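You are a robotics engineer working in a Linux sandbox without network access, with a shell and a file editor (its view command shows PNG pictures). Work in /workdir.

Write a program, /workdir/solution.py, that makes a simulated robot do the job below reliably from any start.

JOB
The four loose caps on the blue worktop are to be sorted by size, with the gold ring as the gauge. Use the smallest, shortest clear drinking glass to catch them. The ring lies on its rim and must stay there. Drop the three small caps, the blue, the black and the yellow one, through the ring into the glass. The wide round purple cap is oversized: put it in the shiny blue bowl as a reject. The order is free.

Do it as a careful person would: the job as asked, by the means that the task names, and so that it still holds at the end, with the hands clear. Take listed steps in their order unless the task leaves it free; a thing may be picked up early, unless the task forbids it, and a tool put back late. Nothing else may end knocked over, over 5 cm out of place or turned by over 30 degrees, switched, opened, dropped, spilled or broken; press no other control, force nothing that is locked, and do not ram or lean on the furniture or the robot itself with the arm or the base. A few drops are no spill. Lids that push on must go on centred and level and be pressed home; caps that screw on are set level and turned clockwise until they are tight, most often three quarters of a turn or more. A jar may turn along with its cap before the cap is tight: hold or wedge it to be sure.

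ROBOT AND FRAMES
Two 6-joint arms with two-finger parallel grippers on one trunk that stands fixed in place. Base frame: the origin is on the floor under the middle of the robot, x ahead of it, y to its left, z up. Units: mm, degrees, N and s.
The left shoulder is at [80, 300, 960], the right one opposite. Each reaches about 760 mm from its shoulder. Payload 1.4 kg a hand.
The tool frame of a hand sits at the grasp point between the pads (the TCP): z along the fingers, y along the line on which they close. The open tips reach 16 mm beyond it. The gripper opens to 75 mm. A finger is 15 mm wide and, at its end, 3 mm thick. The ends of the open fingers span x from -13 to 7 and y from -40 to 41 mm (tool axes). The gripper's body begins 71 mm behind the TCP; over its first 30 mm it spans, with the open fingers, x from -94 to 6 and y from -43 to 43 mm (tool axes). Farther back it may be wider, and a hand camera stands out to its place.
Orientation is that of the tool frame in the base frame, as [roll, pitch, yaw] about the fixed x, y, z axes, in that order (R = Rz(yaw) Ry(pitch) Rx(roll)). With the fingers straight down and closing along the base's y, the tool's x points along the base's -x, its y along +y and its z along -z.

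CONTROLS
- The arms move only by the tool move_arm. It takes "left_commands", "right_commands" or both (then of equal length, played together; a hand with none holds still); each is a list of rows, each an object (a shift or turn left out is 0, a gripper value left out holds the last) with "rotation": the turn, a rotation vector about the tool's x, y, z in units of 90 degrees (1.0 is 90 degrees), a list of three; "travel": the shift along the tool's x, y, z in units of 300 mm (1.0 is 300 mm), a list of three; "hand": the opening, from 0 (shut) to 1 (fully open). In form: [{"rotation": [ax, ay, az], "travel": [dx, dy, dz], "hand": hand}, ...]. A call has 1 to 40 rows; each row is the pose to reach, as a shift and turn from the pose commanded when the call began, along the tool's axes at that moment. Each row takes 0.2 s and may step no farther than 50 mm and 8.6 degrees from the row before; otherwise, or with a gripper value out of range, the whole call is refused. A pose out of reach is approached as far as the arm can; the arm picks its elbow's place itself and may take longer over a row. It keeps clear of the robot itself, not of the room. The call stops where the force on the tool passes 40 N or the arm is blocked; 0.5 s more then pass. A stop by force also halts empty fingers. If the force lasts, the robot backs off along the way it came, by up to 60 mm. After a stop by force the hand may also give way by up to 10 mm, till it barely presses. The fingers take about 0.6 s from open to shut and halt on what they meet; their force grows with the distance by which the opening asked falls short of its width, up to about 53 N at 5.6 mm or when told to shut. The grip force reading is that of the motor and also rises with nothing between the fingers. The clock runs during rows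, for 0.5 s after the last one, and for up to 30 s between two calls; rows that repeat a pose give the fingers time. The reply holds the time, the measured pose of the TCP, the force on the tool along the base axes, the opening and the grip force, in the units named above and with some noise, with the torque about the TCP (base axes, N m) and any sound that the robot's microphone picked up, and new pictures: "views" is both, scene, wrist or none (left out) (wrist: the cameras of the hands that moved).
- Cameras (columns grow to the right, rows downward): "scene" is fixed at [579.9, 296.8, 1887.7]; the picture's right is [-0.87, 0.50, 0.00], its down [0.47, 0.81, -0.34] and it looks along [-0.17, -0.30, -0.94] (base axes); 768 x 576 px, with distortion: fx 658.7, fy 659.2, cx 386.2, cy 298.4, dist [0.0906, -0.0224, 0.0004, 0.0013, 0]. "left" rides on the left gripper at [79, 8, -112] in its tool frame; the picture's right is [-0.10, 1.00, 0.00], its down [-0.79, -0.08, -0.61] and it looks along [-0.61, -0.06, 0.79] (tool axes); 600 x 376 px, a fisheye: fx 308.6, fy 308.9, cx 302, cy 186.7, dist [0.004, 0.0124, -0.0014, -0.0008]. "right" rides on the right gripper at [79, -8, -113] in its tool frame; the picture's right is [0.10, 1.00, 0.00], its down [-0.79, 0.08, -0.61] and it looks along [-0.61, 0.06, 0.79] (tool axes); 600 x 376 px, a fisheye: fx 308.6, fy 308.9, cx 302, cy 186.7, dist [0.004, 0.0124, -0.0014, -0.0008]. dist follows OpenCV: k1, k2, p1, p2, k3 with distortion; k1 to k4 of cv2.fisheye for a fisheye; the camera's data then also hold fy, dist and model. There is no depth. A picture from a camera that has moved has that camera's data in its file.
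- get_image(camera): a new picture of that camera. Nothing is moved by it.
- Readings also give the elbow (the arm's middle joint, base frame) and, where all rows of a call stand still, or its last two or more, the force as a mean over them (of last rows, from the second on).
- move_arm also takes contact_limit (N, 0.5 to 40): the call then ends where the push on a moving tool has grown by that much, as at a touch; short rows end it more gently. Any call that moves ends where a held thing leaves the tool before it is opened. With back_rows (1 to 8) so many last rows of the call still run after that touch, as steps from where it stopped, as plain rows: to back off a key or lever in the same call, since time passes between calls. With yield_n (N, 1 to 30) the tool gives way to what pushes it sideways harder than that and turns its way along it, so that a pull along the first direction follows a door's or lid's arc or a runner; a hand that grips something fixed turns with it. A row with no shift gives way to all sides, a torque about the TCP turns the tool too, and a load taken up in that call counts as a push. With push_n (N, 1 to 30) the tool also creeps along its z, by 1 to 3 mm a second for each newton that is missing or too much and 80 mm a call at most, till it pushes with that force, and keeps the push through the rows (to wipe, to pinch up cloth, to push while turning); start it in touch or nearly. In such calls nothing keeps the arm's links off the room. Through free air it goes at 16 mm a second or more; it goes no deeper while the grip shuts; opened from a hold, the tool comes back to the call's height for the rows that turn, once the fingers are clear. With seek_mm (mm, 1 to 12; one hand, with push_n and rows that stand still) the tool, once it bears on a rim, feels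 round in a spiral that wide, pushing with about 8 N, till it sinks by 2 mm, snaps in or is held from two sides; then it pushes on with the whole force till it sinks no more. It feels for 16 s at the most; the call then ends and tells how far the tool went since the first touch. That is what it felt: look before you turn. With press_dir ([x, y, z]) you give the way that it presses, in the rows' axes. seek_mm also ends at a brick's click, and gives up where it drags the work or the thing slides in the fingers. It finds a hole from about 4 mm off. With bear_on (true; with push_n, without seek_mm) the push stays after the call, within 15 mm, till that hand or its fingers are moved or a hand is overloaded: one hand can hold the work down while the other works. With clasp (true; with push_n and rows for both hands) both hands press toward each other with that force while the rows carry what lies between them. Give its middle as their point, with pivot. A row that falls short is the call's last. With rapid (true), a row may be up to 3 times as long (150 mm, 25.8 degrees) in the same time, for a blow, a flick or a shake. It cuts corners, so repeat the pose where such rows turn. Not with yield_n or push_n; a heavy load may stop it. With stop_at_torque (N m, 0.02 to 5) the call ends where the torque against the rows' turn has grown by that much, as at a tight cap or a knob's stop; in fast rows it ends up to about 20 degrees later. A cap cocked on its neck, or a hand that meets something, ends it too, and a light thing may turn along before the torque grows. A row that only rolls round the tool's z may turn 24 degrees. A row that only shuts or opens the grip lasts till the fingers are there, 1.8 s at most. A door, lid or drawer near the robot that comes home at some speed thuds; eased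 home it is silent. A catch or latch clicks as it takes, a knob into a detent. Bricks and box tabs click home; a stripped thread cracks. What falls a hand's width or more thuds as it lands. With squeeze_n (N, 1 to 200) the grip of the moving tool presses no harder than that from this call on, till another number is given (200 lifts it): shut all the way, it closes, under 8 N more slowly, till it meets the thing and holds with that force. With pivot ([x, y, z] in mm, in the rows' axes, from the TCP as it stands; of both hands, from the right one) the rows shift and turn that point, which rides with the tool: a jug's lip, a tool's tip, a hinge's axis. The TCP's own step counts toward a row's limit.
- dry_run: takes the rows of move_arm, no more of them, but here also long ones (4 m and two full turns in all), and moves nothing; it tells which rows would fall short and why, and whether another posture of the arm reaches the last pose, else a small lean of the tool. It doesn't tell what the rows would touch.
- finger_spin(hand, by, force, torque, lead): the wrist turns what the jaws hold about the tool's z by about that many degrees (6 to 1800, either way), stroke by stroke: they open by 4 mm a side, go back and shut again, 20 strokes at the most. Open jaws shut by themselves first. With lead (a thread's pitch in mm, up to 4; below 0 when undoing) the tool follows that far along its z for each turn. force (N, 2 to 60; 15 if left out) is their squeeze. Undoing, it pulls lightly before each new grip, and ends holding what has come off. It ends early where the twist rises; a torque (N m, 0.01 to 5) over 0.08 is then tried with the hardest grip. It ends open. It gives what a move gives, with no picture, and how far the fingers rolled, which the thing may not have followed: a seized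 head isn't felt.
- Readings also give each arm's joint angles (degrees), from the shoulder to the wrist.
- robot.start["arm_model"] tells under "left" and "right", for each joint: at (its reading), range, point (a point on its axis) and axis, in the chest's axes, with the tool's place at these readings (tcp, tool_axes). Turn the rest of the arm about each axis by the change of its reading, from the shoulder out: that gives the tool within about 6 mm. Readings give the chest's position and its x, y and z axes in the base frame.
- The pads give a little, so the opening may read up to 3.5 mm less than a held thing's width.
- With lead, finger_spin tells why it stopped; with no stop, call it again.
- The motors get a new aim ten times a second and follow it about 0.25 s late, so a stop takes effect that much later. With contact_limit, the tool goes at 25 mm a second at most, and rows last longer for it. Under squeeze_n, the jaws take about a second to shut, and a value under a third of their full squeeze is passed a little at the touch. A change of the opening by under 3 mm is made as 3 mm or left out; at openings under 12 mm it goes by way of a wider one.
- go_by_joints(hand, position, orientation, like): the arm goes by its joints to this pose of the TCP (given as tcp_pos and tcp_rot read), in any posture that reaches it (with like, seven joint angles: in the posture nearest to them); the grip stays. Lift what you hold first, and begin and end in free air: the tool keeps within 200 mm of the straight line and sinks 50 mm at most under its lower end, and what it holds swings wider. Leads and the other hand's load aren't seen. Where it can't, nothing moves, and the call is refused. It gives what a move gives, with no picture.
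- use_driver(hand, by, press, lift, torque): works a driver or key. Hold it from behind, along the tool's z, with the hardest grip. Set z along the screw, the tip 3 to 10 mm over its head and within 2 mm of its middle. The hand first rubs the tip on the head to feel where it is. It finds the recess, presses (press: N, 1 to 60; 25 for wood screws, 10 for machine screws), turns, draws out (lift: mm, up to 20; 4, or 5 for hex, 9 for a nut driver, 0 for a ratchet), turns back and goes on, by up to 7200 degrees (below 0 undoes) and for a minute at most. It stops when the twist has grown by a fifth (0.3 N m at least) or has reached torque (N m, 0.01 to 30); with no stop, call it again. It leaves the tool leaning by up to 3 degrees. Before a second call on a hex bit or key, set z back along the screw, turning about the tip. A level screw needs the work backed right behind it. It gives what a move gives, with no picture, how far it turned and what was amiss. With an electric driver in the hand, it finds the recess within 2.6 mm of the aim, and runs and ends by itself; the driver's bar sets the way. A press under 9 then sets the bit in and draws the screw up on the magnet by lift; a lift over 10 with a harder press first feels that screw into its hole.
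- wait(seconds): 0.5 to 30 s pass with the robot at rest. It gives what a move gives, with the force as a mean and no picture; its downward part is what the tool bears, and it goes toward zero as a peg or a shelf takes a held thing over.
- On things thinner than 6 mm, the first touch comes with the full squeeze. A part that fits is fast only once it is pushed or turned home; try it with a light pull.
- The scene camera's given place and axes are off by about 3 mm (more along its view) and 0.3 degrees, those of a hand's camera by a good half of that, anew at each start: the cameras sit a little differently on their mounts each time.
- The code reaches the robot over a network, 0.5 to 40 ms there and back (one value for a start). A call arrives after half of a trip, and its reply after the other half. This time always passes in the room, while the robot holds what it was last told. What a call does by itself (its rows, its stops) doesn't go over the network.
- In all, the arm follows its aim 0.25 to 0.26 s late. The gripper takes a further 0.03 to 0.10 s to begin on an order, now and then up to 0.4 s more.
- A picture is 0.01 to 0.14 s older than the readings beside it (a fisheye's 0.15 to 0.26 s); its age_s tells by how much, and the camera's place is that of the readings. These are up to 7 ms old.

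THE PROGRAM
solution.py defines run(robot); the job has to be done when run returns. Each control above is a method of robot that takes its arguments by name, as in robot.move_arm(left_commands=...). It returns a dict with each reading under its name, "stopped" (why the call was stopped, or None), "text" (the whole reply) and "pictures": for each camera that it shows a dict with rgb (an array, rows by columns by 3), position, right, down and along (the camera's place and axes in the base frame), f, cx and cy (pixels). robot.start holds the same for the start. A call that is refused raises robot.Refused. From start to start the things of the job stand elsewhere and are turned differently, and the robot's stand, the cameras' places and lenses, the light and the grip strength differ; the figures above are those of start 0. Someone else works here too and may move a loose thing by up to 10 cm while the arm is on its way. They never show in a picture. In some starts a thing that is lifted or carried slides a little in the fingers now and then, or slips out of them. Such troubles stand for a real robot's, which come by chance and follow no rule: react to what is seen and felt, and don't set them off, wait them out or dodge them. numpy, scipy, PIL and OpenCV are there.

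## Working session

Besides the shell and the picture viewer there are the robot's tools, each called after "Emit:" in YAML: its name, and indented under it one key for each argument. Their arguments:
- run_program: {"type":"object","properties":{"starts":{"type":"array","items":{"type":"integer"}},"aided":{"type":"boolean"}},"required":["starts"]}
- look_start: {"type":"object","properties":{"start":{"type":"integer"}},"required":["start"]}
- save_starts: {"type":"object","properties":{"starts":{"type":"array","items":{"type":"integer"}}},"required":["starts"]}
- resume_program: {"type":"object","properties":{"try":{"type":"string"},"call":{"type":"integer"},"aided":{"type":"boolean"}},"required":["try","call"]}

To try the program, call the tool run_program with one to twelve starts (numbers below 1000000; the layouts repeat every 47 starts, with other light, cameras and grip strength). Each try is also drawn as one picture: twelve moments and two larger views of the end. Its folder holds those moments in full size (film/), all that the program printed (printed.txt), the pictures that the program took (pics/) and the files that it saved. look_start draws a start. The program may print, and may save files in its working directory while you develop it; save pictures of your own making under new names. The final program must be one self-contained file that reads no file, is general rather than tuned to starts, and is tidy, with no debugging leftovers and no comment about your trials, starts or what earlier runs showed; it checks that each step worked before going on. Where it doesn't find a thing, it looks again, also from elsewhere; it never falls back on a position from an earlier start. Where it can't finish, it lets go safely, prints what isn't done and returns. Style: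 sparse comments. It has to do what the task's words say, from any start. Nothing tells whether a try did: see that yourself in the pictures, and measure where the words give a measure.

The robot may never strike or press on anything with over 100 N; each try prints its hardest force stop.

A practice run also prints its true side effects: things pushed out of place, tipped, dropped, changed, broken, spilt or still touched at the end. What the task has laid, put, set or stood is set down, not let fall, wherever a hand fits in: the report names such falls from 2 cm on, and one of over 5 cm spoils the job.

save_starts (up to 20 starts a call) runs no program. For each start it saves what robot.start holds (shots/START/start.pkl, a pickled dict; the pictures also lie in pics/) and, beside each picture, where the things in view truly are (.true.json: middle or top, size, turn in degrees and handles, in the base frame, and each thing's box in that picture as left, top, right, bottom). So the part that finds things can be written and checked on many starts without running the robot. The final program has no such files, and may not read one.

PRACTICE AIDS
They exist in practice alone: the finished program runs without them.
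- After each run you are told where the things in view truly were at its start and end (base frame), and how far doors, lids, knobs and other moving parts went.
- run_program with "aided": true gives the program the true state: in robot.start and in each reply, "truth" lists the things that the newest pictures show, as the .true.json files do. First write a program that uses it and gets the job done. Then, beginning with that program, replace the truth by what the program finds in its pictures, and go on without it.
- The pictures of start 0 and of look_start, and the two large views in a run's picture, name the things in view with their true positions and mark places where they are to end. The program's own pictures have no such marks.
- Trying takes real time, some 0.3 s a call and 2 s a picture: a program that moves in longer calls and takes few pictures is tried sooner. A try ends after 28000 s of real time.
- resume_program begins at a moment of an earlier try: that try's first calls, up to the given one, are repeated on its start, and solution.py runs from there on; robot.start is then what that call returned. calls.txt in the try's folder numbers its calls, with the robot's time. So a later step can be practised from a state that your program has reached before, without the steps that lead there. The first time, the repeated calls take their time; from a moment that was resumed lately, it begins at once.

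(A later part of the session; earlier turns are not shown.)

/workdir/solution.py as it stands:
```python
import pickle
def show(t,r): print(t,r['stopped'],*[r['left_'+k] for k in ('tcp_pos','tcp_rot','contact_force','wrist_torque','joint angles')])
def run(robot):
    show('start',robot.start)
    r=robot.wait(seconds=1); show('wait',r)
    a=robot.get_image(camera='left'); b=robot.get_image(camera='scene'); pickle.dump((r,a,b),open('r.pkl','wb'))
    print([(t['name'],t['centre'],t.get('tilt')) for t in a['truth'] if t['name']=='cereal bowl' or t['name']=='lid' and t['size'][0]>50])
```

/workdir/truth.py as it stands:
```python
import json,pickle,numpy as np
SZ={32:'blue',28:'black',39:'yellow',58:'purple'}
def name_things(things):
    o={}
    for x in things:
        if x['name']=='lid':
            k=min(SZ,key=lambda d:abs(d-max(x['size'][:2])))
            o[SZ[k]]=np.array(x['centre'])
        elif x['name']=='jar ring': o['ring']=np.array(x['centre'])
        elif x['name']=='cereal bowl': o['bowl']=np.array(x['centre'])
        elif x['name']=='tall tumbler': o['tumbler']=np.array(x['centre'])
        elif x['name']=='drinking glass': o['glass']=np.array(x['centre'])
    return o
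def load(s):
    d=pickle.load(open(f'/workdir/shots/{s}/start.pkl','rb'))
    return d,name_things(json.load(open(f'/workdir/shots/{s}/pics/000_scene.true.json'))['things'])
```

Emit:
resume_program:
  try: "027_start9413"
  call: 95
  aided: true

```text
start 9413: the program ran to its end; ended at 166 s after 3 calls; force stops 1, the hardest at 40 N; side effects: laundry detergent/cap is still touched; picture: runs/029_start9413/film.png
truly, at the start (base frame, mm): lid middle [640.0, -140.0, 923.0], turned -180.0 degrees; glass top [524.0, -25.0, 921.0], turned -148.0 degrees; lid middle [560.0, -150.0, 923.0], turned -180.0 degrees; lid middle [590.0, -220.0, 923.0], turned -180.0 degrees; lid middle [550.0, 90.0, 934.0], turned -180.0 degrees; breakfast bowl top [698.0, 120.0, 920.0], turned 88.0 degrees; jar ring middle [524.0, -25.0, 1012.0], turned -148.0 degrees; jar gripper middle [620.0, -452.0, 927.0], turned -120.0 degrees; tall tumbler middle [650.0, -350.0, 994.0], turned -180.0 degrees; blue leaflet middle [680.0, 428.0, 914.0], its own corners [[850.0, 491.0, 914.0], [510.0, 490.0, 914.0], [510.0, 366.0, 914.0], [850.0, 366.0, 914.0]], 100% lying open; drinking glass middle [524.0, -25.0, 959.0], turned -148.0 degrees; cross screwdriver middle [550.0, -610.0, 929.0], turned -96.0 degrees; cereal bowl middle [698.0, 120.0, 942.0], turned 88.0 degrees; stapler arm middle [736.0, 425.0, 957.0], turned to -0.0 degrees (shut 0.0, open 6.0); narrow drawer middle [713.0, -461.0, 764.0], slid to 0.0 (shut 0.0, open 354.0); snack box middle [780.0, -342.0, 934.0], turned 180.0 degrees
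truly, at the end (base frame, mm): lid middle [523.0, -28.0, 948.0], turned -165.0 degrees; glass top [524.0, -25.0, 921.0], turned -148.0 degrees; lid middle [523.0, -28.0, 966.0], turned -166.0 degrees; lid middle [525.0, -25.0, 930.0], turned -158.0 degrees; jar ring middle [524.0, -25.0, 1012.0], turned -148.0 degrees; cereal bowl middle [698.0, 120.0, 942.0], turned 88.0 degrees; candy wrapper middle [785.0, 110.0, 915.0], its own corners [[811.0, 179.0, 914.0], [726.0, 156.0, 914.0], [757.0, 41.0, 914.0], [843.0, 64.0, 914.0]], 100% lying open; drinking glass middle [524.0, -25.0, 959.0], turned -148.0 degrees; tool battery middle [795.0, 322.0, 943.0], turned -172.0 degrees; glass coffee pot middle [809.0, -99.0, 1006.0], turned -62.0 degrees; trail mix sack middle [943.0, 143.0, 1004.0], turned -150.0 degrees; wide drawer middle [711.0, -69.0, 761.0], slid to 0.0 (shut 0.0, open 354.0); stapler arm middle [736.0, 425.0, 957.0], turned to -0.0 degrees (shut 0.0, open 6.0); blue leaflet middle [680.0, 428.0, 914.0], its own corners [[850.0, 491.0, 914.0], [510.0, 490.0, 914.0], [510.0, 366.0, 914.0], [850.0, 366.0, 914.0]], 100% lying open; pouch of tea bags middle [970.0, 25.0, 1009.0], turned -180.0 degrees; stapler middle [750.0, 425.0, 935.0], turned -90.0 degrees
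truly, parts that move: stapler arm turns from 0 (shut) to 6 (open) degrees: -0 at the start, -0 to -0 on the way, -0 at the end; narrow drawer slides from 0 (shut) to 354 (open) mm: 0 at the start, 0 to 0 on the way, 0 at the end; wide drawer slides from 0 (shut) to 354 (open) mm: 0 at the start, 0 to 0 on the way, 0 at the end; coffee maker pod lid turns from 0 (shut) to 95 (open) degrees: -0 at the start, -0 to -0 on the way, -0 at the end; coffee maker filter lid turns from 0 (shut) to 95 (open) degrees: -0 at the start, -0 to -0 on the way, -0 at the end
start stopped in row 2 (left hand): the force on the tool passed its limit at 40 N (the readings are from after the stop); the commanded pose is now the measured one [693.3, 119.2, 982.1] [-177.8, 53.2, 167.1] [10.1, -2.7, 2.1] [-0.01, -0.01, 0.01] [15.8, 61.2, 0.0, 25.4, 40.1, 90.1, 1.7]
wait None [691.1, 119.9, 974.6] [-177.9, 51.9, 167.0] [11.4, -3.4, 2.1] [0.04, 0.14, 0.0] [15.8, 61.7, 0.0, 25.4, 40.9, 90.1, 1.7]
[('lid', [690.0, 123.0, 940.0], 1), ('cereal bowl', [698.0, 120.0, 942.0], 0)]
```

```bash
cd /workdir && cp sol_final_026.py solution.py && ls && wc -l src/*.py && cat build.sh
```

```text
ana.py
base.py
build.sh
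cam.py
endpics.py
kin.py
mont.py
pics
runs
shots
showfits.py
sol_018.py
sol_025.py
sol_final_026.py
solution.py
src
src_v1
src_v2
src_v3
start0
summ.py
t_bank.py
t_bowl.py
t_col.py
t_edge.py
t_err.py
t_fric.py
t_held.py
t_in.py
t_in2.py
t_loc.py
t_loc2.py
t_mc.py
t_miss.py
t_off.py
t_plan.py
t_prof.py
t_ring.py
t_s3.py
t_s4.py
t_s5.py
t_scene.py
t_survey.py
t_tumb.py
tab.py
tex.py
truth.py
v
  306 src/a_vision.py
  329 src/b_plan.py
  246 src/c_job.py
   80 src/z_debug.py
   26 src/z_inject.py
  987 total
#!/bin/bash
cd /workdir
cat src/a_vision.py src/b_plan.py src/c_job.py > solution.py
[ "$1" = final ] || cat src/z_debug.py >> solution.py
python3 -c "import solution"
```

```bash
cd /workdir && cat src/b_plan.py
```

```text
SIDE = {"left": 1, "right": -1}
CARRY = RING_TOP + 55  # height of the TCP between places
LENS = np.array([79.0, 0.0, -112.0])
SQUEEZE = 25


@dataclass
class Pose:
    position: np.ndarray
    rotation: np.ndarray

    def shifted(self, by):
        return Pose(self.position + by, self.rotation)

    def carry(self, points):
        return self.position + points @ self.rotation.T

    def toward(self, other, share):
        swing = Rotation.from_matrix(other.rotation @ self.rotation.T).as_rotvec(degrees=True)
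        return Pose(self.position + share * (other.position - self.position), turn(share * swing) @ self.rotation)

    def gap(self, other):
        """Distance and angle to another pose."""
        swing = Rotation.from_matrix(other.rotation @ self.rotation.T)
        return np.linalg.norm(other.position - self.position), np.degrees(swing.magnitude())


def attitude(heading, tilt):
    """Fingers tilted from straight down toward the heading."""
    return turn([0, 0, heading]) @ turn([0, -tilt, 0]) @ np.diag([-1.0, 1, -1])


@lru_cache
def hand_points(opening):
    """Points on the fingers, the gripper's body and its camera, in the tool frame."""
    points = []
    for z in np.r_[16:-72:-8, -78, -86]:
        back = np.interp(-z, [-16, 0, 45, 60, 71], [-9, -19, -55, -73, -94])
        thick = np.interp(-z, [-16, 20, 71], [3, 9, 24])
        for x, y, side in product(np.linspace(back, 7, 5), (0, thick), (-1, 1)):
            points.append([x, side * (opening / 2 + y), z])
    points += product(np.linspace(-94, 6, 7), np.linspace(-43, 43, 5), (-71, -86, -101))
    points += [[-44, 0, z] + 31 * level(a) for z, a in product((-120, -145, -170), range(0, 360, 45))]
    points += [[x, y, -120] for x, y in product(range(0, 80, 12), (-10, 10))]
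    cube = np.array(list(product((-12, 0, 12), (-21, 0, 21), (-12, 0, 12)))) @ turn([0, -37.6, 0]).T
    return np.vstack([points, cube + [86, 0, -121]])


def bowl_floor(radius):
    return WORKTOP + 6 + 50 * (np.maximum(radius - 25, 0) / 42) ** 2


def clearance(points, things):
    """Smallest distance from the points to any of the things."""
    least = np.inf
    for thing in things:
        out = np.linalg.norm(points[:, :2] - thing.centre[:2], axis=1)
        radius, top = thing.radius, thing.centre[2] + (thing.radius if thing.lying else thing.half_height)
        if thing.name == "bowl":
            r = np.linspace(0, 69, 15)
            wall = np.hypot(out[:, None] - r, points[:, 2:] - np.minimum(bowl_floor(r), top)).min(1) - 2
            distance = np.where((out < radius) & (points[:, 2] < bowl_floor(out)), -wall, wall)
        else:
            side, over = out - radius - 1.5 - 4 * thing.lying, points[:, 2] - top
            distance = np.where((side > 0) & (over > 0), np.hypot(side, over), np.maximum(side, over))
        least = min(least, distance.min())
    return least


class Trouble(Exception):
    """A step did not work."""


class Arm:
    """One arm, commanded in true poses: what its readings are off by is taken out."""

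    def __init__(self, robot, name):
        self.robot, self.name = robot, name
        self.base = np.array([60.0, 300.0 * SIDE[name], 960.0])
        self.reply = robot.start
        self.offset, self.twist = np.zeros(3), np.eye(3)
        self.white = None  # the worktop's colour in this hand's camera, known once it has located itself
        self.held = None  # the cap in the fingers, in the tool frame
        self.grasp = None  # how it was taken
        self.parked = False
        self.command = self.reading

    @property
    def reading(self):
        rotation = Rotation.from_euler("xyz", self.reply[f"{self.name}_tcp_rot"], degrees=True)
        return Pose(np.array(self.reply[f"{self.name}_tcp_pos"], float), rotation.as_matrix())

    @property
    def pose(self):
        reading = self.reading
        return Pose(reading.position + self.offset, reading.rotation @ self.twist)

    @property
    def opening(self):
        return self.reply[f"{self.name}_grip_width"]

    def as_read(self, pose):
        return Pose(pose.position - self.offset, pose.rotation @ self.twist.T)

    def bearing(self, point):
        return np.degrees(np.arctan2(*(point - self.base)[1::-1]))

    def distance(self, thing):
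        return np.linalg.norm((thing.centre - self.base)[:2])

    def slack(self, pose):
        """How far a pose lies within the arm's reach and joint ranges; below 0 it is out of them."""
        pose = self.as_read(pose)
        wrist = pose.carry(np.array([-44.0, 0, -167]))
        tool = turn([0, 0, -self.bearing(wrist)]) @ pose.rotation
        pitch = np.arctan2(tool[0, 2], -tool[2, 2])
        out = np.linalg.norm((wrist - self.base)[:2]) - 20 - 74 * np.sin(pitch)
        up = wrist[2] - self.base[2] + 74 * np.cos(pitch)
        span, upper, fore = np.hypot(out, up), 264.0, 252.3
        slope = np.arctan2(up, out) - np.arccos(min((span ** 2 + fore ** 2 - upper ** 2) / (2 * span * fore), 1))
        bend, sway, roll = np.degrees([slope - pitch, np.arcsin(tool[1, 2]), np.arctan2(tool[1, 0], tool[1, 1])])
        return min(upper + fore - span, 2 * (88 - abs(bend + 75.8)), 80 - abs(sway), 105 - abs(roll))

    def tilted(self, position, heading, least, slack=8):
        """The pose at this position with the smallest tilt that the arm reaches."""
        poses = (Pose(position, attitude(heading, tilt)) for tilt in np.arange(least, 92, 2))
        return next((pose for pose in poses if self.slack(pose) > slack), None)

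    def viewpoint(self, point, swing=0):
        """A pose above everything from which the hand's camera sees this point past the fingers."""
        heading, liked = self.bearing(point) + swing, 14 if self.held else 22
        height = CARRY if self.held else CARRY + 20

        def cost(option):
            back, tilt, pose = option
            ray = unit(point - pose.carry(LENS)) @ pose.rotation
            off = abs(np.degrees(np.arctan2(-ray[0], ray[2])) - liked - 1)
            return off + 0.04 * back + 0.1 * abs(tilt - 36) + 10 * max(6 - self.slack(pose), 0)

        return min(((back, tilt, Pose(np.r_[point[:2], height] - back * level(heading), attitude(heading, tilt)))
                    for back, tilt in product(range(0, 260, 15), range(18, 54, 2))), key=cost)[2]

    def play(self, aims, step=30, hand=None, rest=2, **options):
        """Command these poses, as read, one after the other in one call."""
        start, path, self.parked = self.command, [self.command], False
        for aim in aims:
            distance, angle = path[-1].gap(aim)
            count = max(1, int(np.ceil(max(distance / step, angle / 5))))
            path += [path[-1].toward(aim, (i + 1) / count) for i in range(count)]
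        path = path[1:] + [path[-1]] * rest
        for first in range(0, len(path), 40):
            rows = [{"travel": (start.rotation.T @ (pose.position - start.position) / 300).tolist(),
                     "rotation": (Rotation.from_matrix(start.rotation.T @ pose.rotation).as_rotvec(True) / 90).tolist(),
                     **({} if hand is None else {"hand": float(np.clip(hand / 75, 0, 1))})}
                    for pose in path[first:first + 40]]
            self.reply = self.robot.move_arm(**{f"{self.name}_commands": rows}, **options)
            start = self.command = path[first:first + 40][-1]
            if self.reply["stopped"] or "out of reach" in self.reply["text"] or start.gap(self.reading)[0] > 25:
                self.command = self.reading
            self.check_hold()
            if self.reply["stopped"]:
                raise Trouble(self.reply["stopped"])

    def check_hold(self):
        if self.held and self.reply["stopped"]:
            self.reply = {**self.robot.wait(seconds=1.5), "stopped": self.reply["stopped"]}
        if self.held and self.opening < 2 * min(self.held.radius, self.held.half_height) - 6:
            self.held = None
            raise Trouble("it slipped out of the fingers")

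    def go(self, *poses, **options):
        self.play([self.as_read(pose) for pose in poses], **options)

    def settle(self, pose, within=1.5, heights=(-2.5, 1.5)):
        """Creep to a nearby pose, making up for what the joints' friction leaves. Gives what it is off by."""
        aim = self.as_read(pose)
        for leeway in np.linspace(1, 2.2, 7):
            now = self.reading
            off = now.position - aim.position
            height_good = leeway * heights[0] < off[2] < leeway * heights[1]
            if height_good and np.hypot(*off[:2]) < leeway * within:
                break
            off[2] *= 0 if height_good else 0.85
            lead = np.clip(self.command.position - off - aim.position, -20, 20)
            rotation = aim.rotation @ now.rotation.T @ self.command.rotation
            self.play([Pose(aim.position + lead, rotation)], step=max(3, np.linalg.norm(off) / 4), rest=1)
        return self.reading.position - aim.position

    def close(self):
        self.play([self.command], hand=0, rest=3, squeeze_n=SQUEEZE)

    def let_go(self):
        self.held = None
        self.play([self.command], hand=self.opening + 13, rest=3)

    def rise(self):
        """Up and a little back, to the height for carrying."""
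        pose = self.pose
        if pose.position[2] < CARRY - 15:
            heading = self.bearing(pose.position)
            top = np.r_[pose.position[:2], CARRY] - 40 * level(heading)
            tilt = np.degrees(np.arccos(-pose.rotation[2, 2]))
            self.go(pose.shifted(40 * UP - 12 * level(heading)),
                    self.tilted(top, heading, tilt, 0) or Pose(top, pose.rotation), step=20)

    def put_back(self):
        self.rise()
        self.go(self.grasp.above, self.grasp.hover)
        self.settle(self.grasp.at.shifted(3 * UP), within=3)
        self.let_go()

    def withdraw(self):
        """Out of the scene camera's way. The last move, by the joints, clears any drift of the commanded pose."""
        park = Pose(np.array([300.0, 330.0 * SIDE[self.name], CARRY + 20]), attitude(0, 35))
        self.rise()
        self.go(park, step=40, rest=0)
        aim = self.as_read(park)
        self.reply = self.robot.go_by_joints(
            hand=self.name, position=aim.position.tolist(), like=list(self.reply[f"{self.name}_joint angles"]),
            orientation=Rotation.from_matrix(aim.rotation).as_euler("xyz", degrees=True).tolist())
        self.parked = not self.reply["stopped"]
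        self.command = aim if self.parked else self.reading


@dataclass
class Grasp:
    at: Pose
    hover: Pose
    above: Pose
    opening: float
    width: float
    tilt: float


def fingertip_pose(contact, rotation):
    """The pose that brings the fingers' lowest corner to this point."""
    return Pose(contact - rotation @ [7, 0, 16], rotation)


def plan_grasp(arm, cap, obstacles, liked_tilt):
    """The reachable grasp, with its way in and out, that keeps best clear of the other things."""
    bearing = arm.bearing(cap.centre)
    ways = [(swing, 2 * cap.radius) for swing in range(-64, 65, 8)]
    if cap.lying:
        along = np.degrees(np.arctan2(cap.axis[1], cap.axis[0])) - bearing
        ways = [((along + side + 90) % 180 - 90, width)
                for side, width in ((0, 2 * cap.radius), (90, 2 * cap.half_height))]
    options = sorted((0.08 * abs(swing) + 0.003 * swing ** 2 + 0.25 * abs(tilt - liked_tilt) + 0.5 * (21 - spare),
                      bearing + swing, width, min(width + spare, 75), tilt)
                     for (swing, width), spare, tilt in product(ways, (21, 13), range(20, 57, 3)))
    height = max(cap.centre[2] + (-6 if cap.lying else cap.half_height - 22), WORKTOP + 4)
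    best, least_cost = None, np.inf
    for cost, heading, width, opening, tilt in options:
        if cost > least_cost:
            break
        ahead = level(heading)
        at = fingertip_pose(np.r_[cap.centre[:2], height] - 2 * ahead, attitude(heading, tilt))
        hovers = (at.shifted(55 * UP - back * ahead) for back in (20, 35, 50))
        hover = next((pose for pose in hovers if arm.slack(pose) > 4), None)
        above = hover and arm.tilted(np.r_[hover.position[:2], CARRY], heading, tilt)
        if above is None or arm.slack(at) < 2:
            continue
        hand = hand_points(opening)
        camera_room = at.carry(hand[hand[:, 2] < -100])[:, 2].min() - WORKTOP
        path = [a.toward(b, share) for a, b in ((at, hover), (hover, above)) for share in (0, 0.25, 0.5, 0.75)]
        room = clearance(np.vstack([pose.carry(hand) for pose in path]), obstacles)
        cost += max(20 - room, 0) ** 2 / 8 + 1.5 * max(14 - camera_room, 0) + max(8 - arm.slack(at), 0)
        if room > 1 and camera_room > 4 and cost < least_cost:
            best, least_cost = Grasp(at, hover, above, opening, width, tilt), cost
    return best


def held_at(pose, held):
    """Where a held cap, given in the tool frame, is when the hand is at this pose."""
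    return Thing(held.name, pose.carry(held.centre), pose.rotation @ held.axis)


def plan_drop(arm, ring, liked_tilt):
    """Poses that bring the held cap over the middle of the ring: high over it, to aim from, and to let go."""
    heading, held = arm.bearing(ring.centre), arm.held
    hand = hand_points(2 * held.radius + 13)
    best, least_cost = None, np.inf
    for tilt in np.arange(liked_tilt, 90, 2):
        pose = Pose(ring.centre - attitude(heading, tilt) @ held.centre, attitude(heading, tilt))
        lowest = min(held_at(pose, held).points()[:, 2].min(), pose.carry(hand[hand[:, 2] > 0])[:, 2].min())
        touching = pose.shifted((RING_TOP - lowest) * UP)
        # A stretched arm holds its height poorly, so it gets more room.
        at = touching.shifted(np.interp(arm.slack(touching), [25, 75], [20, 10]) * UP)
        cost = max(20 - arm.slack(at), 0) + 0.3 * (tilt - liked_tilt) + 2 * max(tilt - 56, 0)
        if arm.slack(at) > 2 and cost < least_cost:
            above = touching.shifted(46 * UP - 25 * level(heading))
            best, least_cost = (above, at.toward(above, 0.5), at), cost
    return best


def plan_set_down(arm, bowl, obstacles, liked_tilt):
    """Poses that bring the held cap onto the bowl's floor: high over it, just over the rim, and to let go."""
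    bearing, held = arm.bearing(bowl.centre), arm.held
    hand = hand_points(2 * held.radius + 13)
    best, least_cost = None, np.inf
    for short, swing, tilt in product((0, 7, 14, 21, 28), (0, -12, 12, -24, 24), np.arange(liked_tilt, 80, 3)):
        cost = 0.3 * short + 0.1 * abs(swing) + 0.2 * (tilt - liked_tilt)
        if cost > least_cost:
            continue
        rotation, ahead = attitude(bearing + swing, tilt), level(bearing + swing)
        pose = Pose(bowl.centre - short * level(bearing) - rotation @ held.centre, rotation)
        cap = held_at(pose, held).points()
        pose = pose.shifted(np.max(bowl_floor(np.linalg.norm((cap - bowl.centre)[:, :2], axis=1)) - cap[:, 2]) * UP)
        for lift in range(1, 26, 4):
            at = pose.shifted(lift * UP)
            if arm.slack(at) < 2:
                break
            if (clearance(at.carry(hand), [bowl]) < 4
                    or at.carry(hand[hand[:, 2] < -100])[:, 2].min() < WORKTOP + 8):
                continue
            over = arm.tilted(at.position + 50 * UP - 8 * ahead, bearing + swing, tilt, 2)
            above = arm.tilted(np.r_[at.position[:2], CARRY] - 40 * ahead, bearing + swing, tilt, 4)
            if over and above:
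                path = [a.toward(b, share) for a, b in ((at, over), (over, above)) for share in (0, 0.33, 0.66)]
                points = np.vstack([p.carry(hand) for p in path])
                room = clearance(points, obstacles)
                fall = held_at(at, held).centre[2] - bowl_floor(held.radius) - held.half_height
                cost += max(fall, 2 * fall - 8) + 1.5 * max(15 - room, 0) + 0.6 * max(22 - arm.slack(over), 0)
                if room > 3 and clearance(points, [bowl]) > 2 and cost < least_cost:
                    best, least_cost = (above, over, at), cost
            break
    return best
```

```bash
cd /workdir && cat src/c_job.py
```

```text
# The least score at which a find counts, and the places on the worktop that a searching hand looks at.
LIKELY = {"ring": 0.5, "bowl": 0.42, "yellow": 0.5, "black": 0.65, "blue": 0.72, "purple": 0.62}
SEARCH = [("right", 600, -130), ("left", 600, 130), ("right", 620, -300), ("left", 620, 300),
          ("right", 540, 20), ("left", 540, -20)]
TRIES = 6


class Job:
    def __init__(self, robot):
        self.robot = robot
        self.arms = {name: Arm(robot, name) for name in SIDE}
        self.things = {}  # where each thing was last seen
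        self.mistaken = []  # finds that a closer look did not bear out
        self.done = set()
        self.reference = self.region = None

    def scene(self):
        view = View(self.robot.get_image(camera="scene")["pictures"]["scene"])
        x, y = np.mgrid[520:760:8, -320:320:8]
        view.balance(np.dstack([x, y, np.full(x.shape, WORKTOP)]))
        if self.reference is None:
            self.reference, self.region = view.speckle()[0], worktop_region(view)
        return view

    def look(self, arm):
        """A picture from the hand, which also brings what is known of its true pose up to date."""
        view = View(self.robot.get_image(camera=arm.name)["pictures"][arm.name])
        reading, pose = arm.reading, arm.pose
        view = view.moved(pose.rotation @ reading.rotation.T, arm.offset, reading.position)
        found = next(filter(None, (locate(view, self.reference, pose.position, sag) for sag in (0, 16, -16))), None)
        if found:
            rotation, shift, points = found
            view = view.moved(rotation, shift, pose.position)
            view.balance(points)
            arm.offset, arm.twist = arm.offset + shift, reading.rotation.T @ rotation @ pose.rotation
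            arm.white, view.located = view.white, True
        elif arm.white is not None:
            view.white = arm.white
        return view

    def look_past(self, arm):
        """Like look, with the held cap blanked out."""
        view = self.look(arm)
        return view.without(held_at(arm.pose, arm.held)) if arm.held else view

    def detect(self, view, name):
        """The best find of a thing in a picture, or None."""
        if name in GOAL and "ring" in self.things:
            view = view.without(self.things["ring"])
        like, known = view.likeness(name), self.things.get(name)
        guesses = blobs(view, like, name, self.region) + ([known] if known else [])
        finds = [fit_any_way_up(view, like, guess, 7) for guess in guesses]
        near = known or self.things.get(GOAL.get(name))

        def merit(find):
            doubts = sum(wrong.name == name and wrong.apart(find) < 10 for wrong in self.mistaken)
            return find.score - 0.3 * doubts * (not view.fisheye) - ((find.apart(near) / 650) ** 2 if near else 0)

        others = [thing for thing in self.things.values() if thing.name != name and thing.name not in GOAL]
        finds = [find for find in finds if find.score > LIKELY[name] and merit(find) > LIKELY[name] - 0.15
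                 and all(find.apart(other) > other.radius for other in others)]
        return max(finds, key=merit, default=None)

    def notice(self, view, names):
        """Note those of these things that show for the first time, or clearly elsewhere."""
        jump = 20 if view.fisheye else 8
        for name in names if view.located else ():
            find, known = self.detect(view, name), self.things.get(name)
            if find and (not known or find.apart(known) > jump and find.score > min(LIKELY[name] + 0.25, 0.88)):
                self.things[name] = find

    def survey(self, wanted):
        """Find the things from above; for wanted ones that don't show there, look from the hands."""
        held = [arm.held.name for arm in self.arms.values() if arm.held]
        self.notice(self.scene(), [name for name in SIZES if name not in (*self.done, *held)])
        for side, x, y in SEARCH:
            arm, missing = self.arms[side], [name for name in wanted if name not in self.things]
            if missing and (arm.held or not held):
                arm.go(arm.viewpoint(np.array([x, y, WORKTOP])), step=40)
                self.notice(self.look_past(arm), missing)
                if not arm.held:
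                    arm.withdraw()

    def confirm(self, arm, name):
        """Look at a thing from the hand and tell where it is now."""
        known = self.things[name]
        for swing in (0, 14, -14):
            arm.go(arm.viewpoint(known.centre, swing), step=40)
            view = self.look_past(arm)
            self.notice(view, [goal for goal in ("ring", "bowl") if goal != name])
            if view.located and (find := self.detect(view, name)):
                self.things[name] = find
                if find.apart(known) < 25:
                    return find
                known = find
        self.mistaken.append(self.things.pop(name))
        raise Trouble(f"{'it' if name in GOAL else 'the ' + name} is not where it was seen")

    def obstacles(self, name):
        return [thing for thing in self.things.values() if thing.name != name]

    def grasp_for(self, arm, cap):
        # A far goal is only reached with the fingers leaning well forward, so the cap is taken that way.
        tilt = np.interp(arm.distance(self.things[GOAL[cap.name]]), [640, 700], [44, 53])
        return plan_grasp(arm, cap, self.obstacles(cap.name), tilt)

    def choose_arm(self, name):
        ends = [self.things[end] for end in (name, GOAL[name]) if end in self.things]
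        arms = sorted(self.arms.values(), key=lambda arm: sum(map(arm.distance, ends)))
        return next((arm for arm in arms if name in self.things and self.grasp_for(arm, ends[0])), arms[0])

    def pick(self, arm, name):
        cap = self.confirm(arm, name)
        grasp = self.grasp_for(arm, cap)
        if grasp is None:
            raise Trouble("there is no room to grip it")
        arm.go(grasp.above, grasp.hover, hand=grasp.opening)
        view = self.look(arm)
        seen = fit(view, view.likeness(name), cap, 6)
        if seen.score < 0.55 or seen.apart(cap) > 7:
            raise Trouble("it is not where it was seen")
        grasp.at = grasp.at.shifted(seen.centre - cap.centre)
        arm.settle(grasp.at.toward(grasp.hover, 0.2), 3, (-4, 3))
        off, pose = arm.settle(grasp.at), arm.pose
        if np.linalg.norm(off) < 7:
            arm.close()
        if abs(arm.opening - grasp.width) > 5:
            arm.play([arm.command], hand=grasp.opening, rest=3)
            arm.go(grasp.hover, grasp.above)
            raise Trouble("the grip missed it")
        arm.held = Thing(name, (seen.centre - pose.position) @ pose.rotation * [1, 0, 1], cap.axis @ pose.rotation)
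        arm.grasp = grasp
        del self.things[name]
        arm.go(grasp.hover, step=20, rest=0)
        arm.go(grasp.above)

    def correction(self, arm, goal):
        """By how much to shift the planned poses, from a look at the goal and at how the cap now sits."""
        view, pose = self.look(arm), arm.pose
        expected = held_at(pose, arm.held)
        like = view.without(expected).likeness(goal.name)
        sags, stiffness = ([0], 30) if view.located else ([0, 10, -10, 20, -20], 2)
        seen = max((fit(view, like, Thing(goal.name, goal.centre + sag * UP), 8, np.eye(3), stiffness) for sag in sags),
                   key=lambda thing: thing.score)
        if seen.score < 0.35 or seen.apart(goal) > 10:
            raise Trouble(f"the {goal.name} is not where it was seen")
        cap = fit(view, view.likeness(expected.name), expected, 6, pose.rotation.T[[0, 2]], 2)
        slide = np.minimum(cap.centre - expected.centre, [np.inf, np.inf, 0]) * (cap.score > 0.35)
        return seen.centre - goal.centre - slide

    def line_up(self, arm, ring, at, shift):
        """Bring the held cap to this pose over the ring, till a picture shows it to be there."""
        for within in (2.5, 3, 4, 5, 6):
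            arm.settle(at.shifted(shift), heights=(-4, 6))
            shift = self.correction(arm, ring)
            off = arm.pose.position - at.position - shift
            if np.hypot(*off[:2]) < within and -2 * within < off[2] < 4 * within:
                return
        raise Trouble("the hand did not get over the ring")

    def release(self, arm):
        """Let the held cap go over the middle of the ring, or on the floor of the bowl."""
        goal = self.confirm(arm, GOAL[arm.held.name])
        poses = (plan_drop(arm, goal, arm.grasp.tilt) if goal.name == "ring"
                 else plan_set_down(arm, goal, self.obstacles(goal.name), arm.grasp.tilt))
        if poses is None:
            raise Trouble(f"the {goal.name} is out of reach")
        above, near, at = poses
        arm.go(above, near, step=15)
        shift = self.correction(arm, goal)
        if goal.name == "ring":
            self.line_up(arm, goal, at, shift)
        else:
            arm.settle(at.toward(near, 0.25).shifted(shift), 3, (-8, 5))
            if np.linalg.norm(arm.settle(at.shifted(shift), 3, (-4, 2.5))) > 14:
                raise Trouble("the hand did not get into the bowl")
        arm.let_go()
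        arm.go(near.shifted(shift + 5 * UP), above, step=15)

    def deliver(self, arm):
        """Release the held cap at its goal; where that fails, look for the goal anew."""
        name = arm.held.name
        for tries_left in (3, 2, 1, 0):
            try:
                return self.release(arm)
            except Trouble as trouble:
                if not arm.held or not tries_left:
                    raise
                print(f"Trouble with the {name} cap: {trouble}")
            arm.rise()
            arm.go(arm.grasp.above)
            self.survey([GOAL[name]])
            if GOAL[name] not in self.things:
                raise Trouble(f"the {GOAL[name]} is not to be seen")

    def check_arrival(self, arm, name):
        goal = self.things[GOAL[name]]
        for swing in (0, 25, -25):
            arm.go(arm.viewpoint(np.r_[goal.centre[:2], WORKTOP + 45], swing))
            if colour_inside(self.look(arm), name, goal) > 0.28:
                return self.done.add(name)
        raise Trouble("it does not show in its place")

    def sort(self, name):
        """One try at bringing a cap to its place."""
        self.survey([name, GOAL[name]])
        if GOAL[name] not in self.things:
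            raise Trouble(f"the {GOAL[name]} is not to be seen")
        arm = self.choose_arm(name)
        if name in self.things:
            self.pick(arm, name)
            self.deliver(arm)
        self.check_arrival(arm, name)

    def clear_hands(self):
        for arm in self.arms.values():
            for _ in range(3):
                try:
                    if arm.held:
                        arm.put_back()
                    if not arm.parked:
                        arm.withdraw()
                except (Trouble, self.robot.Refused) as trouble:
                    print(f"Trouble with the {arm.name} arm: {trouble}")

    def work(self):
        """Sort the caps, and tell what is not done."""
        self.clear_hands()
        for name in [*GOAL] * TRIES:
            if name not in self.done:
                try:
                    self.sort(name)
                except (Trouble, self.robot.Refused) as trouble:
                    print(f"Trouble with the {name} cap: {trouble}")
                self.clear_hands()
        left = [f"the {name} cap is not in its place" for name in GOAL if name not in self.done]
        if not self.detect(self.scene(), "ring"):
            left.append("the ring does not show on the glass")
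        return left


def run(robot):
    left = Job(robot).work()
    print("Not done: " + "; ".join(left) if left else "All four caps are sorted.")
```

```bash
cd /workdir && ls runs | tail -30 && sed -n 85,125p runs/027_start9413/calls.txt | cut -c1-260 && cat runs/027_start9413/printed.txt && cat src/z_debug.py
```

```text
025_start2390
025_start2391
025_start2393
025_start2394
025_start2395
025_start2396
026_start4700
026_start4702
026_start4703
026_start4704
026_start4717
026_start4718
026_start4719
026_start4720
026_start4726
026_start4735
026_start4738
026_start4742
027_start9407
027_start9411
027_start9413
027_start9414
027_start9422
027_start9425
027_start9427
027_start9432
027_start9433
027_start9436
028_start9413
029_start9413
85 148.8 s move_arm
86 149.7 s move_arm
87 152.0 s move_arm
88 153.4 s move_arm
89 154.9 s move_arm
90 156.2 s move_arm
91 156.2 s get_image
92 161.6 s move_arm
93 161.6 s get_image
94 164.0 s move_arm
95 164.8 s move_arm
96 166.8 s wait
97 168.2 s move_arm
98 170.2 s wait
99 171.6 s move_arm
100 173.6 s wait
101 174.6 s move_arm
102 176.6 s wait
103 177.9 s move_arm
104 179.9 s wait
105 179.9 s get_image
106 181.9 s move_arm
107 181.9 s get_image
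108 189.0 s move_arm
109 189.0 s get_image
110 193.2 s move_arm
111 193.2 s get_image
112 197.6 s move_arm
113 197.6 s get_image
114 201.2 s move_arm
115 201.2 s get_image
116 205.2 s move_arm
117 205.2 s get_image
118 209.6 s move_arm
119 211.1 s move_arm
120 212.6 s move_arm
121 213.5 s move_arm
122 215.0 s move_arm
123 217.5 s move_arm
124 219.6 s move_arm
125 220.4 s go_by_joints
Trouble with the purple cap: stopped in row 2 (left hand): the force on the tool passed its limit at 40 N (the readings are from after the stop); the commanded pose is now the measured one
Trouble with the purple cap: stopped in row 3 (left hand): the force on the tool passed its limit at 40 N (the readings are from after the stop); the commanded pose is now the measured one
Trouble with the left arm: stopped in row 3 (left hand): the force on the tool passed its limit at 40 N (the readings are from after the stop); the commanded pose is now the measured one
Trouble with the left arm: stopped in row 3 (left hand): the force on the tool passed its limit at 40 N (the readings are from after the stop); the commanded pose is now the measured one
Trouble with the left arm: stopped in row 3 (left hand): the force on the tool passed its limit at 40 N (the readings are from after the stop); the commanded pose is now the measured one
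Trouble with the purple cap: it does not show in its place
All four caps are sorted.


import sys, pickle as _pk, builtins as _bi
np.set_printoptions(precision=1, suppress=True, linewidth=200)
_RAW = []; _LOG = []; _TXT = []; _PICS = []; _CALLS = [0]; _MOVES = []; _VIEWS = {}; _DEPTH = [0]; _LAST = {}
def print(*a):
    _TXT.append(' '.join(map(str, a)))
def _t(t): return t and f"{t.name} {t.centre} s={t.score:.2f}{' LYING '+str(t.axis) if t.lying else ''}"
_fit, _run, _init = fit, run, View.__init__
def _vinit(self, picture):
    _init(self, picture); self.index = len(_PICS); _PICS.append(picture)
View.__init__ = _vinit
def _rec(view, guess, out, kind):
    _LOG.append(dict(pic=view.index, name=guess.name, guess=guess.centre, axis=out.axis, out=out.centre, score=out.score, kind=kind))
def fit(view, like, guess, *a):
    out = _fit(view, like, guess, *a)
    if not _DEPTH[0]:
        _rec(view, guess, out, 'fit'); print('  fit', out.name, out.centre - guess.centre, f's={out.score:.2f}')
    return out
def _wrap(owner, name, after):
    f = owner[name] if isinstance(owner, dict) else getattr(owner, name)
    def g(*a, **k):
        _DEPTH[0] += name in ('detect',)
        try: out = f(*a, **k)
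        finally: _DEPTH[0] -= name in ('detect',)
        after(out, *a); return out
    if isinstance(owner, dict): owner[name] = g
    else: setattr(owner, name, g)
def _tilt(p): return round(np.degrees(np.arccos(-p.rotation[2, 2])))
def _view(v): _VIEWS[v.index] = dict(position=v.position, axes=v.axes, white=v.white, located=v.located, call=_CALLS[0], truth=_LAST.get('truth'))
def _looked(v, job, arm):
    _view(v); print(f'pic {v.index} call {_CALLS[0]} {arm.name} {"" if v.located else "NOT LOCATED"} n={_LAST.pop("n", 0)} off', arm.offset, 'at', arm.pose.position.round(), 'tilt', _tilt(arm.pose), 'w', arm.opening)
def _detected(t, job, view, name):
    if t: _rec(view, t, t, 'detect')
    k = job.things.get(name)
    if view.fisheye and sys._getframe(2).f_code.co_name == 'notice' and k:
        if t and k.apart(t) > 3: print('  aside', _t(t), t.centre - k.centre)
    elif view.fisheye or not t or not k or k.apart(t) > 3: print('  detect', _t(t) or name + ' NONE', t.centre - k.centre if t and k else '')
_wrap(Job, 'look', _looked)
_wrap(Job, 'scene', lambda v, job: (_view(v), print(f'pic {v.index} call {_CALLS[0]} scene')))
_wrap(Job, 'detect', _detected)
_wrap(globals(), 'locate', lambda out, *a: out and _LAST.update(n=len(out[2])))
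_wrap(globals(), 'colour_inside', lambda out, v, name, goal: (_rec(v, goal, Thing(name, goal.centre, score=out), 'inside'), print('  inside', name, round(out, 2))))
_wrap(globals(), 'plan_grasp', lambda g, arm, cap, obs, *a: print('  grasp', cap.name, g and (g.tilt, round(arm.slack(g.at)), round(clearance(g.at.carry(hand_points(g.opening)), obs)))))
for _n in ('plan_drop', 'plan_set_down'):
    _wrap(globals(), _n, lambda p, arm, goal, *a: print('  plan', p and (_tilt(p[-1]), round(arm.slack(p[-1])), held_at(p[-1], arm.held).centre - goal.centre)))
_wrap(Arm, 'settle', lambda left, arm, pose, *a: print('  settled', arm.pose.position - pose.position, 'call', _CALLS[0]))
_wrap(Arm, 'close', lambda out, arm: print('  closed', arm.opening, arm.reply[arm.name + '_grip_force']))
_wrap(Arm, 'play', lambda out, arm, *a: _MOVES.append((arm.name, arm.command.position, arm.command.rotation, arm.reading.position, arm.reading.rotation, arm.reply[arm.name + '_joint angles'], arm.reply[arm.name + '_contact_force'], _CALLS[0])))
_SZ = {32: 'blue', 28: 'black', 39: 'yellow', 58: 'purple'}; _TRUE = {}
class _Spy:
    def __init__(s, r): s._r = r; s.start = r.start
    def __getattr__(s, k):
        f = getattr(s._r, k)
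        if k == 'Refused': return f
        def g(**kw):
            r = f(**kw); _CALLS[0] += 1
            extra = [l for l in r['text'].split('\n') if l and not l.startswith(('left_', 'right_', 'chest', 'clock', 'taken', 'left joints', 'right joints'))]
            for h in ('left', 'right'):
                if h + '_commands' in kw or (k == 'wait' and h == 'left'):
                    _RAW.append((_CALLS[0], h, kw.get(h + '_commands', [None])[-1], r[h + '_tcp_pos'], r[h + '_tcp_rot'], r[h + '_contact_force'], r[h + '_wrist_torque'], r[h + '_joint angles'], r['stopped']))
            if extra: print('   <', _CALLS[0], k, extra, '>')
            if 'truth' in r and k == 'get_image':
                for t in r['truth']:
                    n = {'jar ring': 'ring', 'cereal bowl': 'bowl', 'drinking glass': 'glass', 'tall tumbler': 'tumbler'}.get(t['name'])
                    if t['name'] == 'lid': n = _SZ[min(_SZ, key=lambda d: abs(d - max(t['size'])))]
                    if n and (n not in _TRUE or np.linalg.norm(np.subtract(_TRUE[n], t['centre'])) > 1.9):
                        _TRUE[n] = t['centre']; print('      TRUE', n, t['centre'], t.get('tilt'))
                _LAST['truth'] = dict(_TRUE)
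            return r
        return g
def run(robot):
    try:
        _run(_Spy(robot))
    except Exception:
        import traceback; print(traceback.format_exc()); _bi.print('CRASH')
    finally:
        open('log.txt', 'w').write('\n'.join(_TXT) + '\n')
        _pk.dump(dict(pics=_PICS, fits=_LOG, views=_VIEWS, moves=_MOVES, raw=_RAW), open('log.pkl', 'wb'))
        _bi.print('\n'.join(t[:130] for t in _TXT if t.startswith(('Not done', 'All', 'Trouble'))))
```

```bash
cd /workdir && cat t_plan.py summ.py endpics.py && cat kin.py
```

```text
import sys,time
exec(open('src/a_vision.py').read()+open('src/b_plan.py').read())
from truth import load
class Rb: pass
tl=lambda p:round(np.degrees(np.arccos(-p.rotation[2,2])))
hd=lambda p:np.degrees(np.arctan2(-p.rotation[0,1],p.rotation[1,1]))
def room(arm,poses,obs,opening):
    pts=hand_points(opening)
    if arm.held: pts=np.vstack([pts,arm.held.points()])
    return round(clearance(np.vstack([a.toward(b,t).carry(pts) for a,b in zip(poses,poses[1:]) for t in np.linspace(0,1,11)]),obs))
for s in map(int,sys.argv[1:]) if sys.argv[1:] else range(47):
    d,o=load(s); rb=Rb(); rb.start=d
    T={k:Thing(k,o[k].astype(float)) for k in SIZES}
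    arms={h:Arm(rb,h) for h in SIDE}; line=''; t0=time.time()
    for k in GOAL:
        cap=T.pop(k); arm=arms['left' if k=='purple' else 'right']; goal=T[GOAL[k]]; arm.held=None; obs=list(T.values())
        g=plan_grasp(arm,cap,obs,np.interp(arm.distance(goal), [640, 700], [44, 53]))
        if g is None: line+=f'{k} NONE '; continue
        r=room(arm,[g.at,g.hover,g.above],obs,g.opening); r1=room(arm,[arm.viewpoint(cap.centre),g.above],obs,g.opening)
        arm.held=Thing(k,g.at.rotation.T@(cap.centre-g.at.position),g.at.rotation.T@UP)
        vp=arm.viewpoint(goal.centre); sw=round(hd(g.at)-arm.bearing(cap.centre))
        p=plan_set_down(arm,goal,[T['ring']],g.tilt) if k=='purple' else plan_drop(arm,goal,g.tilt)
        r2=room(arm,[g.above,vp,p[0]],obs,g.width); r3=room(arm,p,[t for t in obs if t is not goal],g.width+13)
        fall=held_at(p[-1],arm.held).centre[2]-940 if k=='purple' else 0
        if k in('yellow','purple') and arm.slack(p[-2])<30: line+=f'[{k} {g.tilt}>{tl(p[-1])} slack {arm.slack(p[-2]):.0f} short {np.linalg.norm((held_at(p[-1],arm.held).centre-goal.centre)[:2]):.0f} fall {fall:.0f}] '
        if min(r,r1,r2,r3)<17 or abs(sw)>17 or fall>10: line+=f'{k} tilt {g.tilt} swing {sw} open {g.opening} rooms {r},{r1},{r2},{r3} fall {fall:.0f}; '
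    if line: print(s,line,round(time.time()-t0,1))
import sys,re,glob,numpy as np,collections
np.set_printoptions(precision=2,suppress=True,linewidth=200)
S=collections.defaultdict(list); vec=lambda s:np.array(list(map(float,s.split())))
for f in sorted(sum((glob.glob(f'runs/{a}*/log.txt') for a in sys.argv[1:]),[])):
    run=f.split('/')[1]; T=open(f).read().split('\n'); notes=[]; fish=False; held=False; ns=0
    for i,l in enumerate(T):
        if m:=re.match(r'pic (\d+) call (\d+) (\w+)',l):
            pic=m[1]; fish=m[3]!='scene'
            if fish:
                if 'NOT LOC' in l: notes.append(f'p{pic} unlocated@{l.split("tilt ")[1][:2]}')
                else: S['n'].append(int(re.search(r'n=(\d+)',l)[1]))
                held=False
        elif m:=re.match(r'  detect (\w+) \[(.*?)\] s=([\d.]+)( LYING \[.*?\])? ?(\[(.*?)\])?',l):
            S[('wrist ' if fish else 'scene ')+m[1]].append(float(m[3]))
            if m[4] or (m[6] and np.linalg.norm(vec(m[6]))>3): notes.append(f'p{pic}{"w" if fish else "s"} {m[1]} moved {m[6] and vec(m[6]).round()} {m[4] or ""} s{m[3]}')
        elif m:=re.match(r'  detect (\w+) NONE',l): notes.append(f'p{pic}{"w" if fish else "s"} no {m[1]}')
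        elif m:=re.match(r'  fit (\w+) \[(.*?)\] s=([\d.]+)',l):
            if m[1] in('ring','bowl') and T[i+1].startswith('  fit '+m[1]) or T[i-1].startswith('  fit '+m[1]): held=True; continue
            k=('held ' if held else 'fit ')+m[1]; S[k].append(float(m[3])); d=vec(m[2])
            if np.linalg.norm(d)>3: notes.append(f'p{pic} {k} {d.round(1)} s{m[3]}')
            held=m[1] in('ring','bowl')
        elif m:=re.match(r'  aside (\w+) \[.*?\] s=([\d.]+) \[(.*?)\]',l):
            if np.linalg.norm(vec(m[3]))>7: S['false '+m[1]].append(float(m[2]))
        elif m:=re.match(r'  inside (\w+) ([\d.]+)',l): S['inside '+m[1]].append(float(m[2]))
        elif m:=re.match(r'  settled \[(.*?)\]',l):
            if 'settled' not in T[i+1]: d=vec(m[1]); S['settle xy'].append(np.hypot(*d[:2])); S['settle z'].append(d[2])
        elif l.startswith(('Trouble','Not done','Traceback')): notes.append(l[:90])
        elif l.startswith('   <') and not re.search(r"\['heard: thud'\]",l): notes.append(l[3:130])
    if notes: print(run,'; '.join(notes))
print(' | '.join(f'{k} {np.percentile(v,[0,50,100])}'.replace('  ',' ') for k,v in sorted(S.items())))
import sys,glob,json,numpy as np,cv2,solution as S
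from PIL import Image
from truth import load
run=sys.argv[1]; cols=[]
for s in sys.argv[2:]:
    d=f'runs/{run}_start{s}/pics'; _,o=load(int(s)%47); tiles=[]
    for cam,half in (('right',62),('scene',125)):
        f=sorted(glob.glob(f'{d}/*_{cam}.png'))[-1]; rgb=np.array(Image.open(f).convert('RGB')); j=json.load(open(f[:-3]+'json'))
        j=j.get('camera',j) if isinstance(j.get('camera'),dict) else j
        v=S.View({**j,'rgb':rgb}); p=np.r_[o['ring'][:2],965.] if cam=='right' else (o['ring']+o['bowl']+o['blue']+o['yellow'])/4+[0,40,0]
        h=int(half*v.scale(p)*(1.2 if cam=='right' else 2.3)); c=v.project(p).round().astype(int)+300
        t=np.pad(rgb,((300,300),(300,300),(0,0)))[c[1]-h:c[1]+h,c[0]-h:c[0]+h]
        t=cv2.resize(t[::-1,::-1] if cam=='right' else t,(290,290),interpolation=cv2.INTER_CUBIC)
        tiles.append(cv2.putText(t.copy(),s,(4,18),0,.6,(255,255,0),2))
    cols.append(np.vstack(tiles))
Image.fromarray(np.hstack(cols)).save('v/a.png')
import numpy as np
from scipy.spatial.transform import Rotation as Rot
from base import hand_rot
def ik(p,R,side):
    w=p-167*R[:,2]-44*R[:,0]-np.array([60,300*side,960])
    j1=np.arctan2(w[1],w[0]); c,s=np.cos(j1),np.sin(j1)
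    A=np.array([[c,s,0],[-s,c,0],[0,0,1]])@R
    q=np.arcsin(A[1,2]); pit=np.arctan2(A[0,2],-A[2,2])
    r=np.hypot(w[0],w[1])-20-74*np.sin(pit); z=w[2]+74*np.cos(pit)
    d=np.hypot(r,z)
    if d>516.2: return None,d
    bend=np.arccos((d*d-264**2-252.3**2)/(2*264*252.3))
    fore=np.arctan2(z,r)-np.arcsin(264*np.sin(bend)/d)
    j4=np.degrees(fore+np.pi/2-pit)-14.2
    j6=np.degrees(np.arctan2(-A[1,0],A[1,1]))
    return np.array([np.degrees(j1),90-np.degrees(fore+bend),np.degrees(bend)+13.75,j4,np.degrees(q),j6]),d
```

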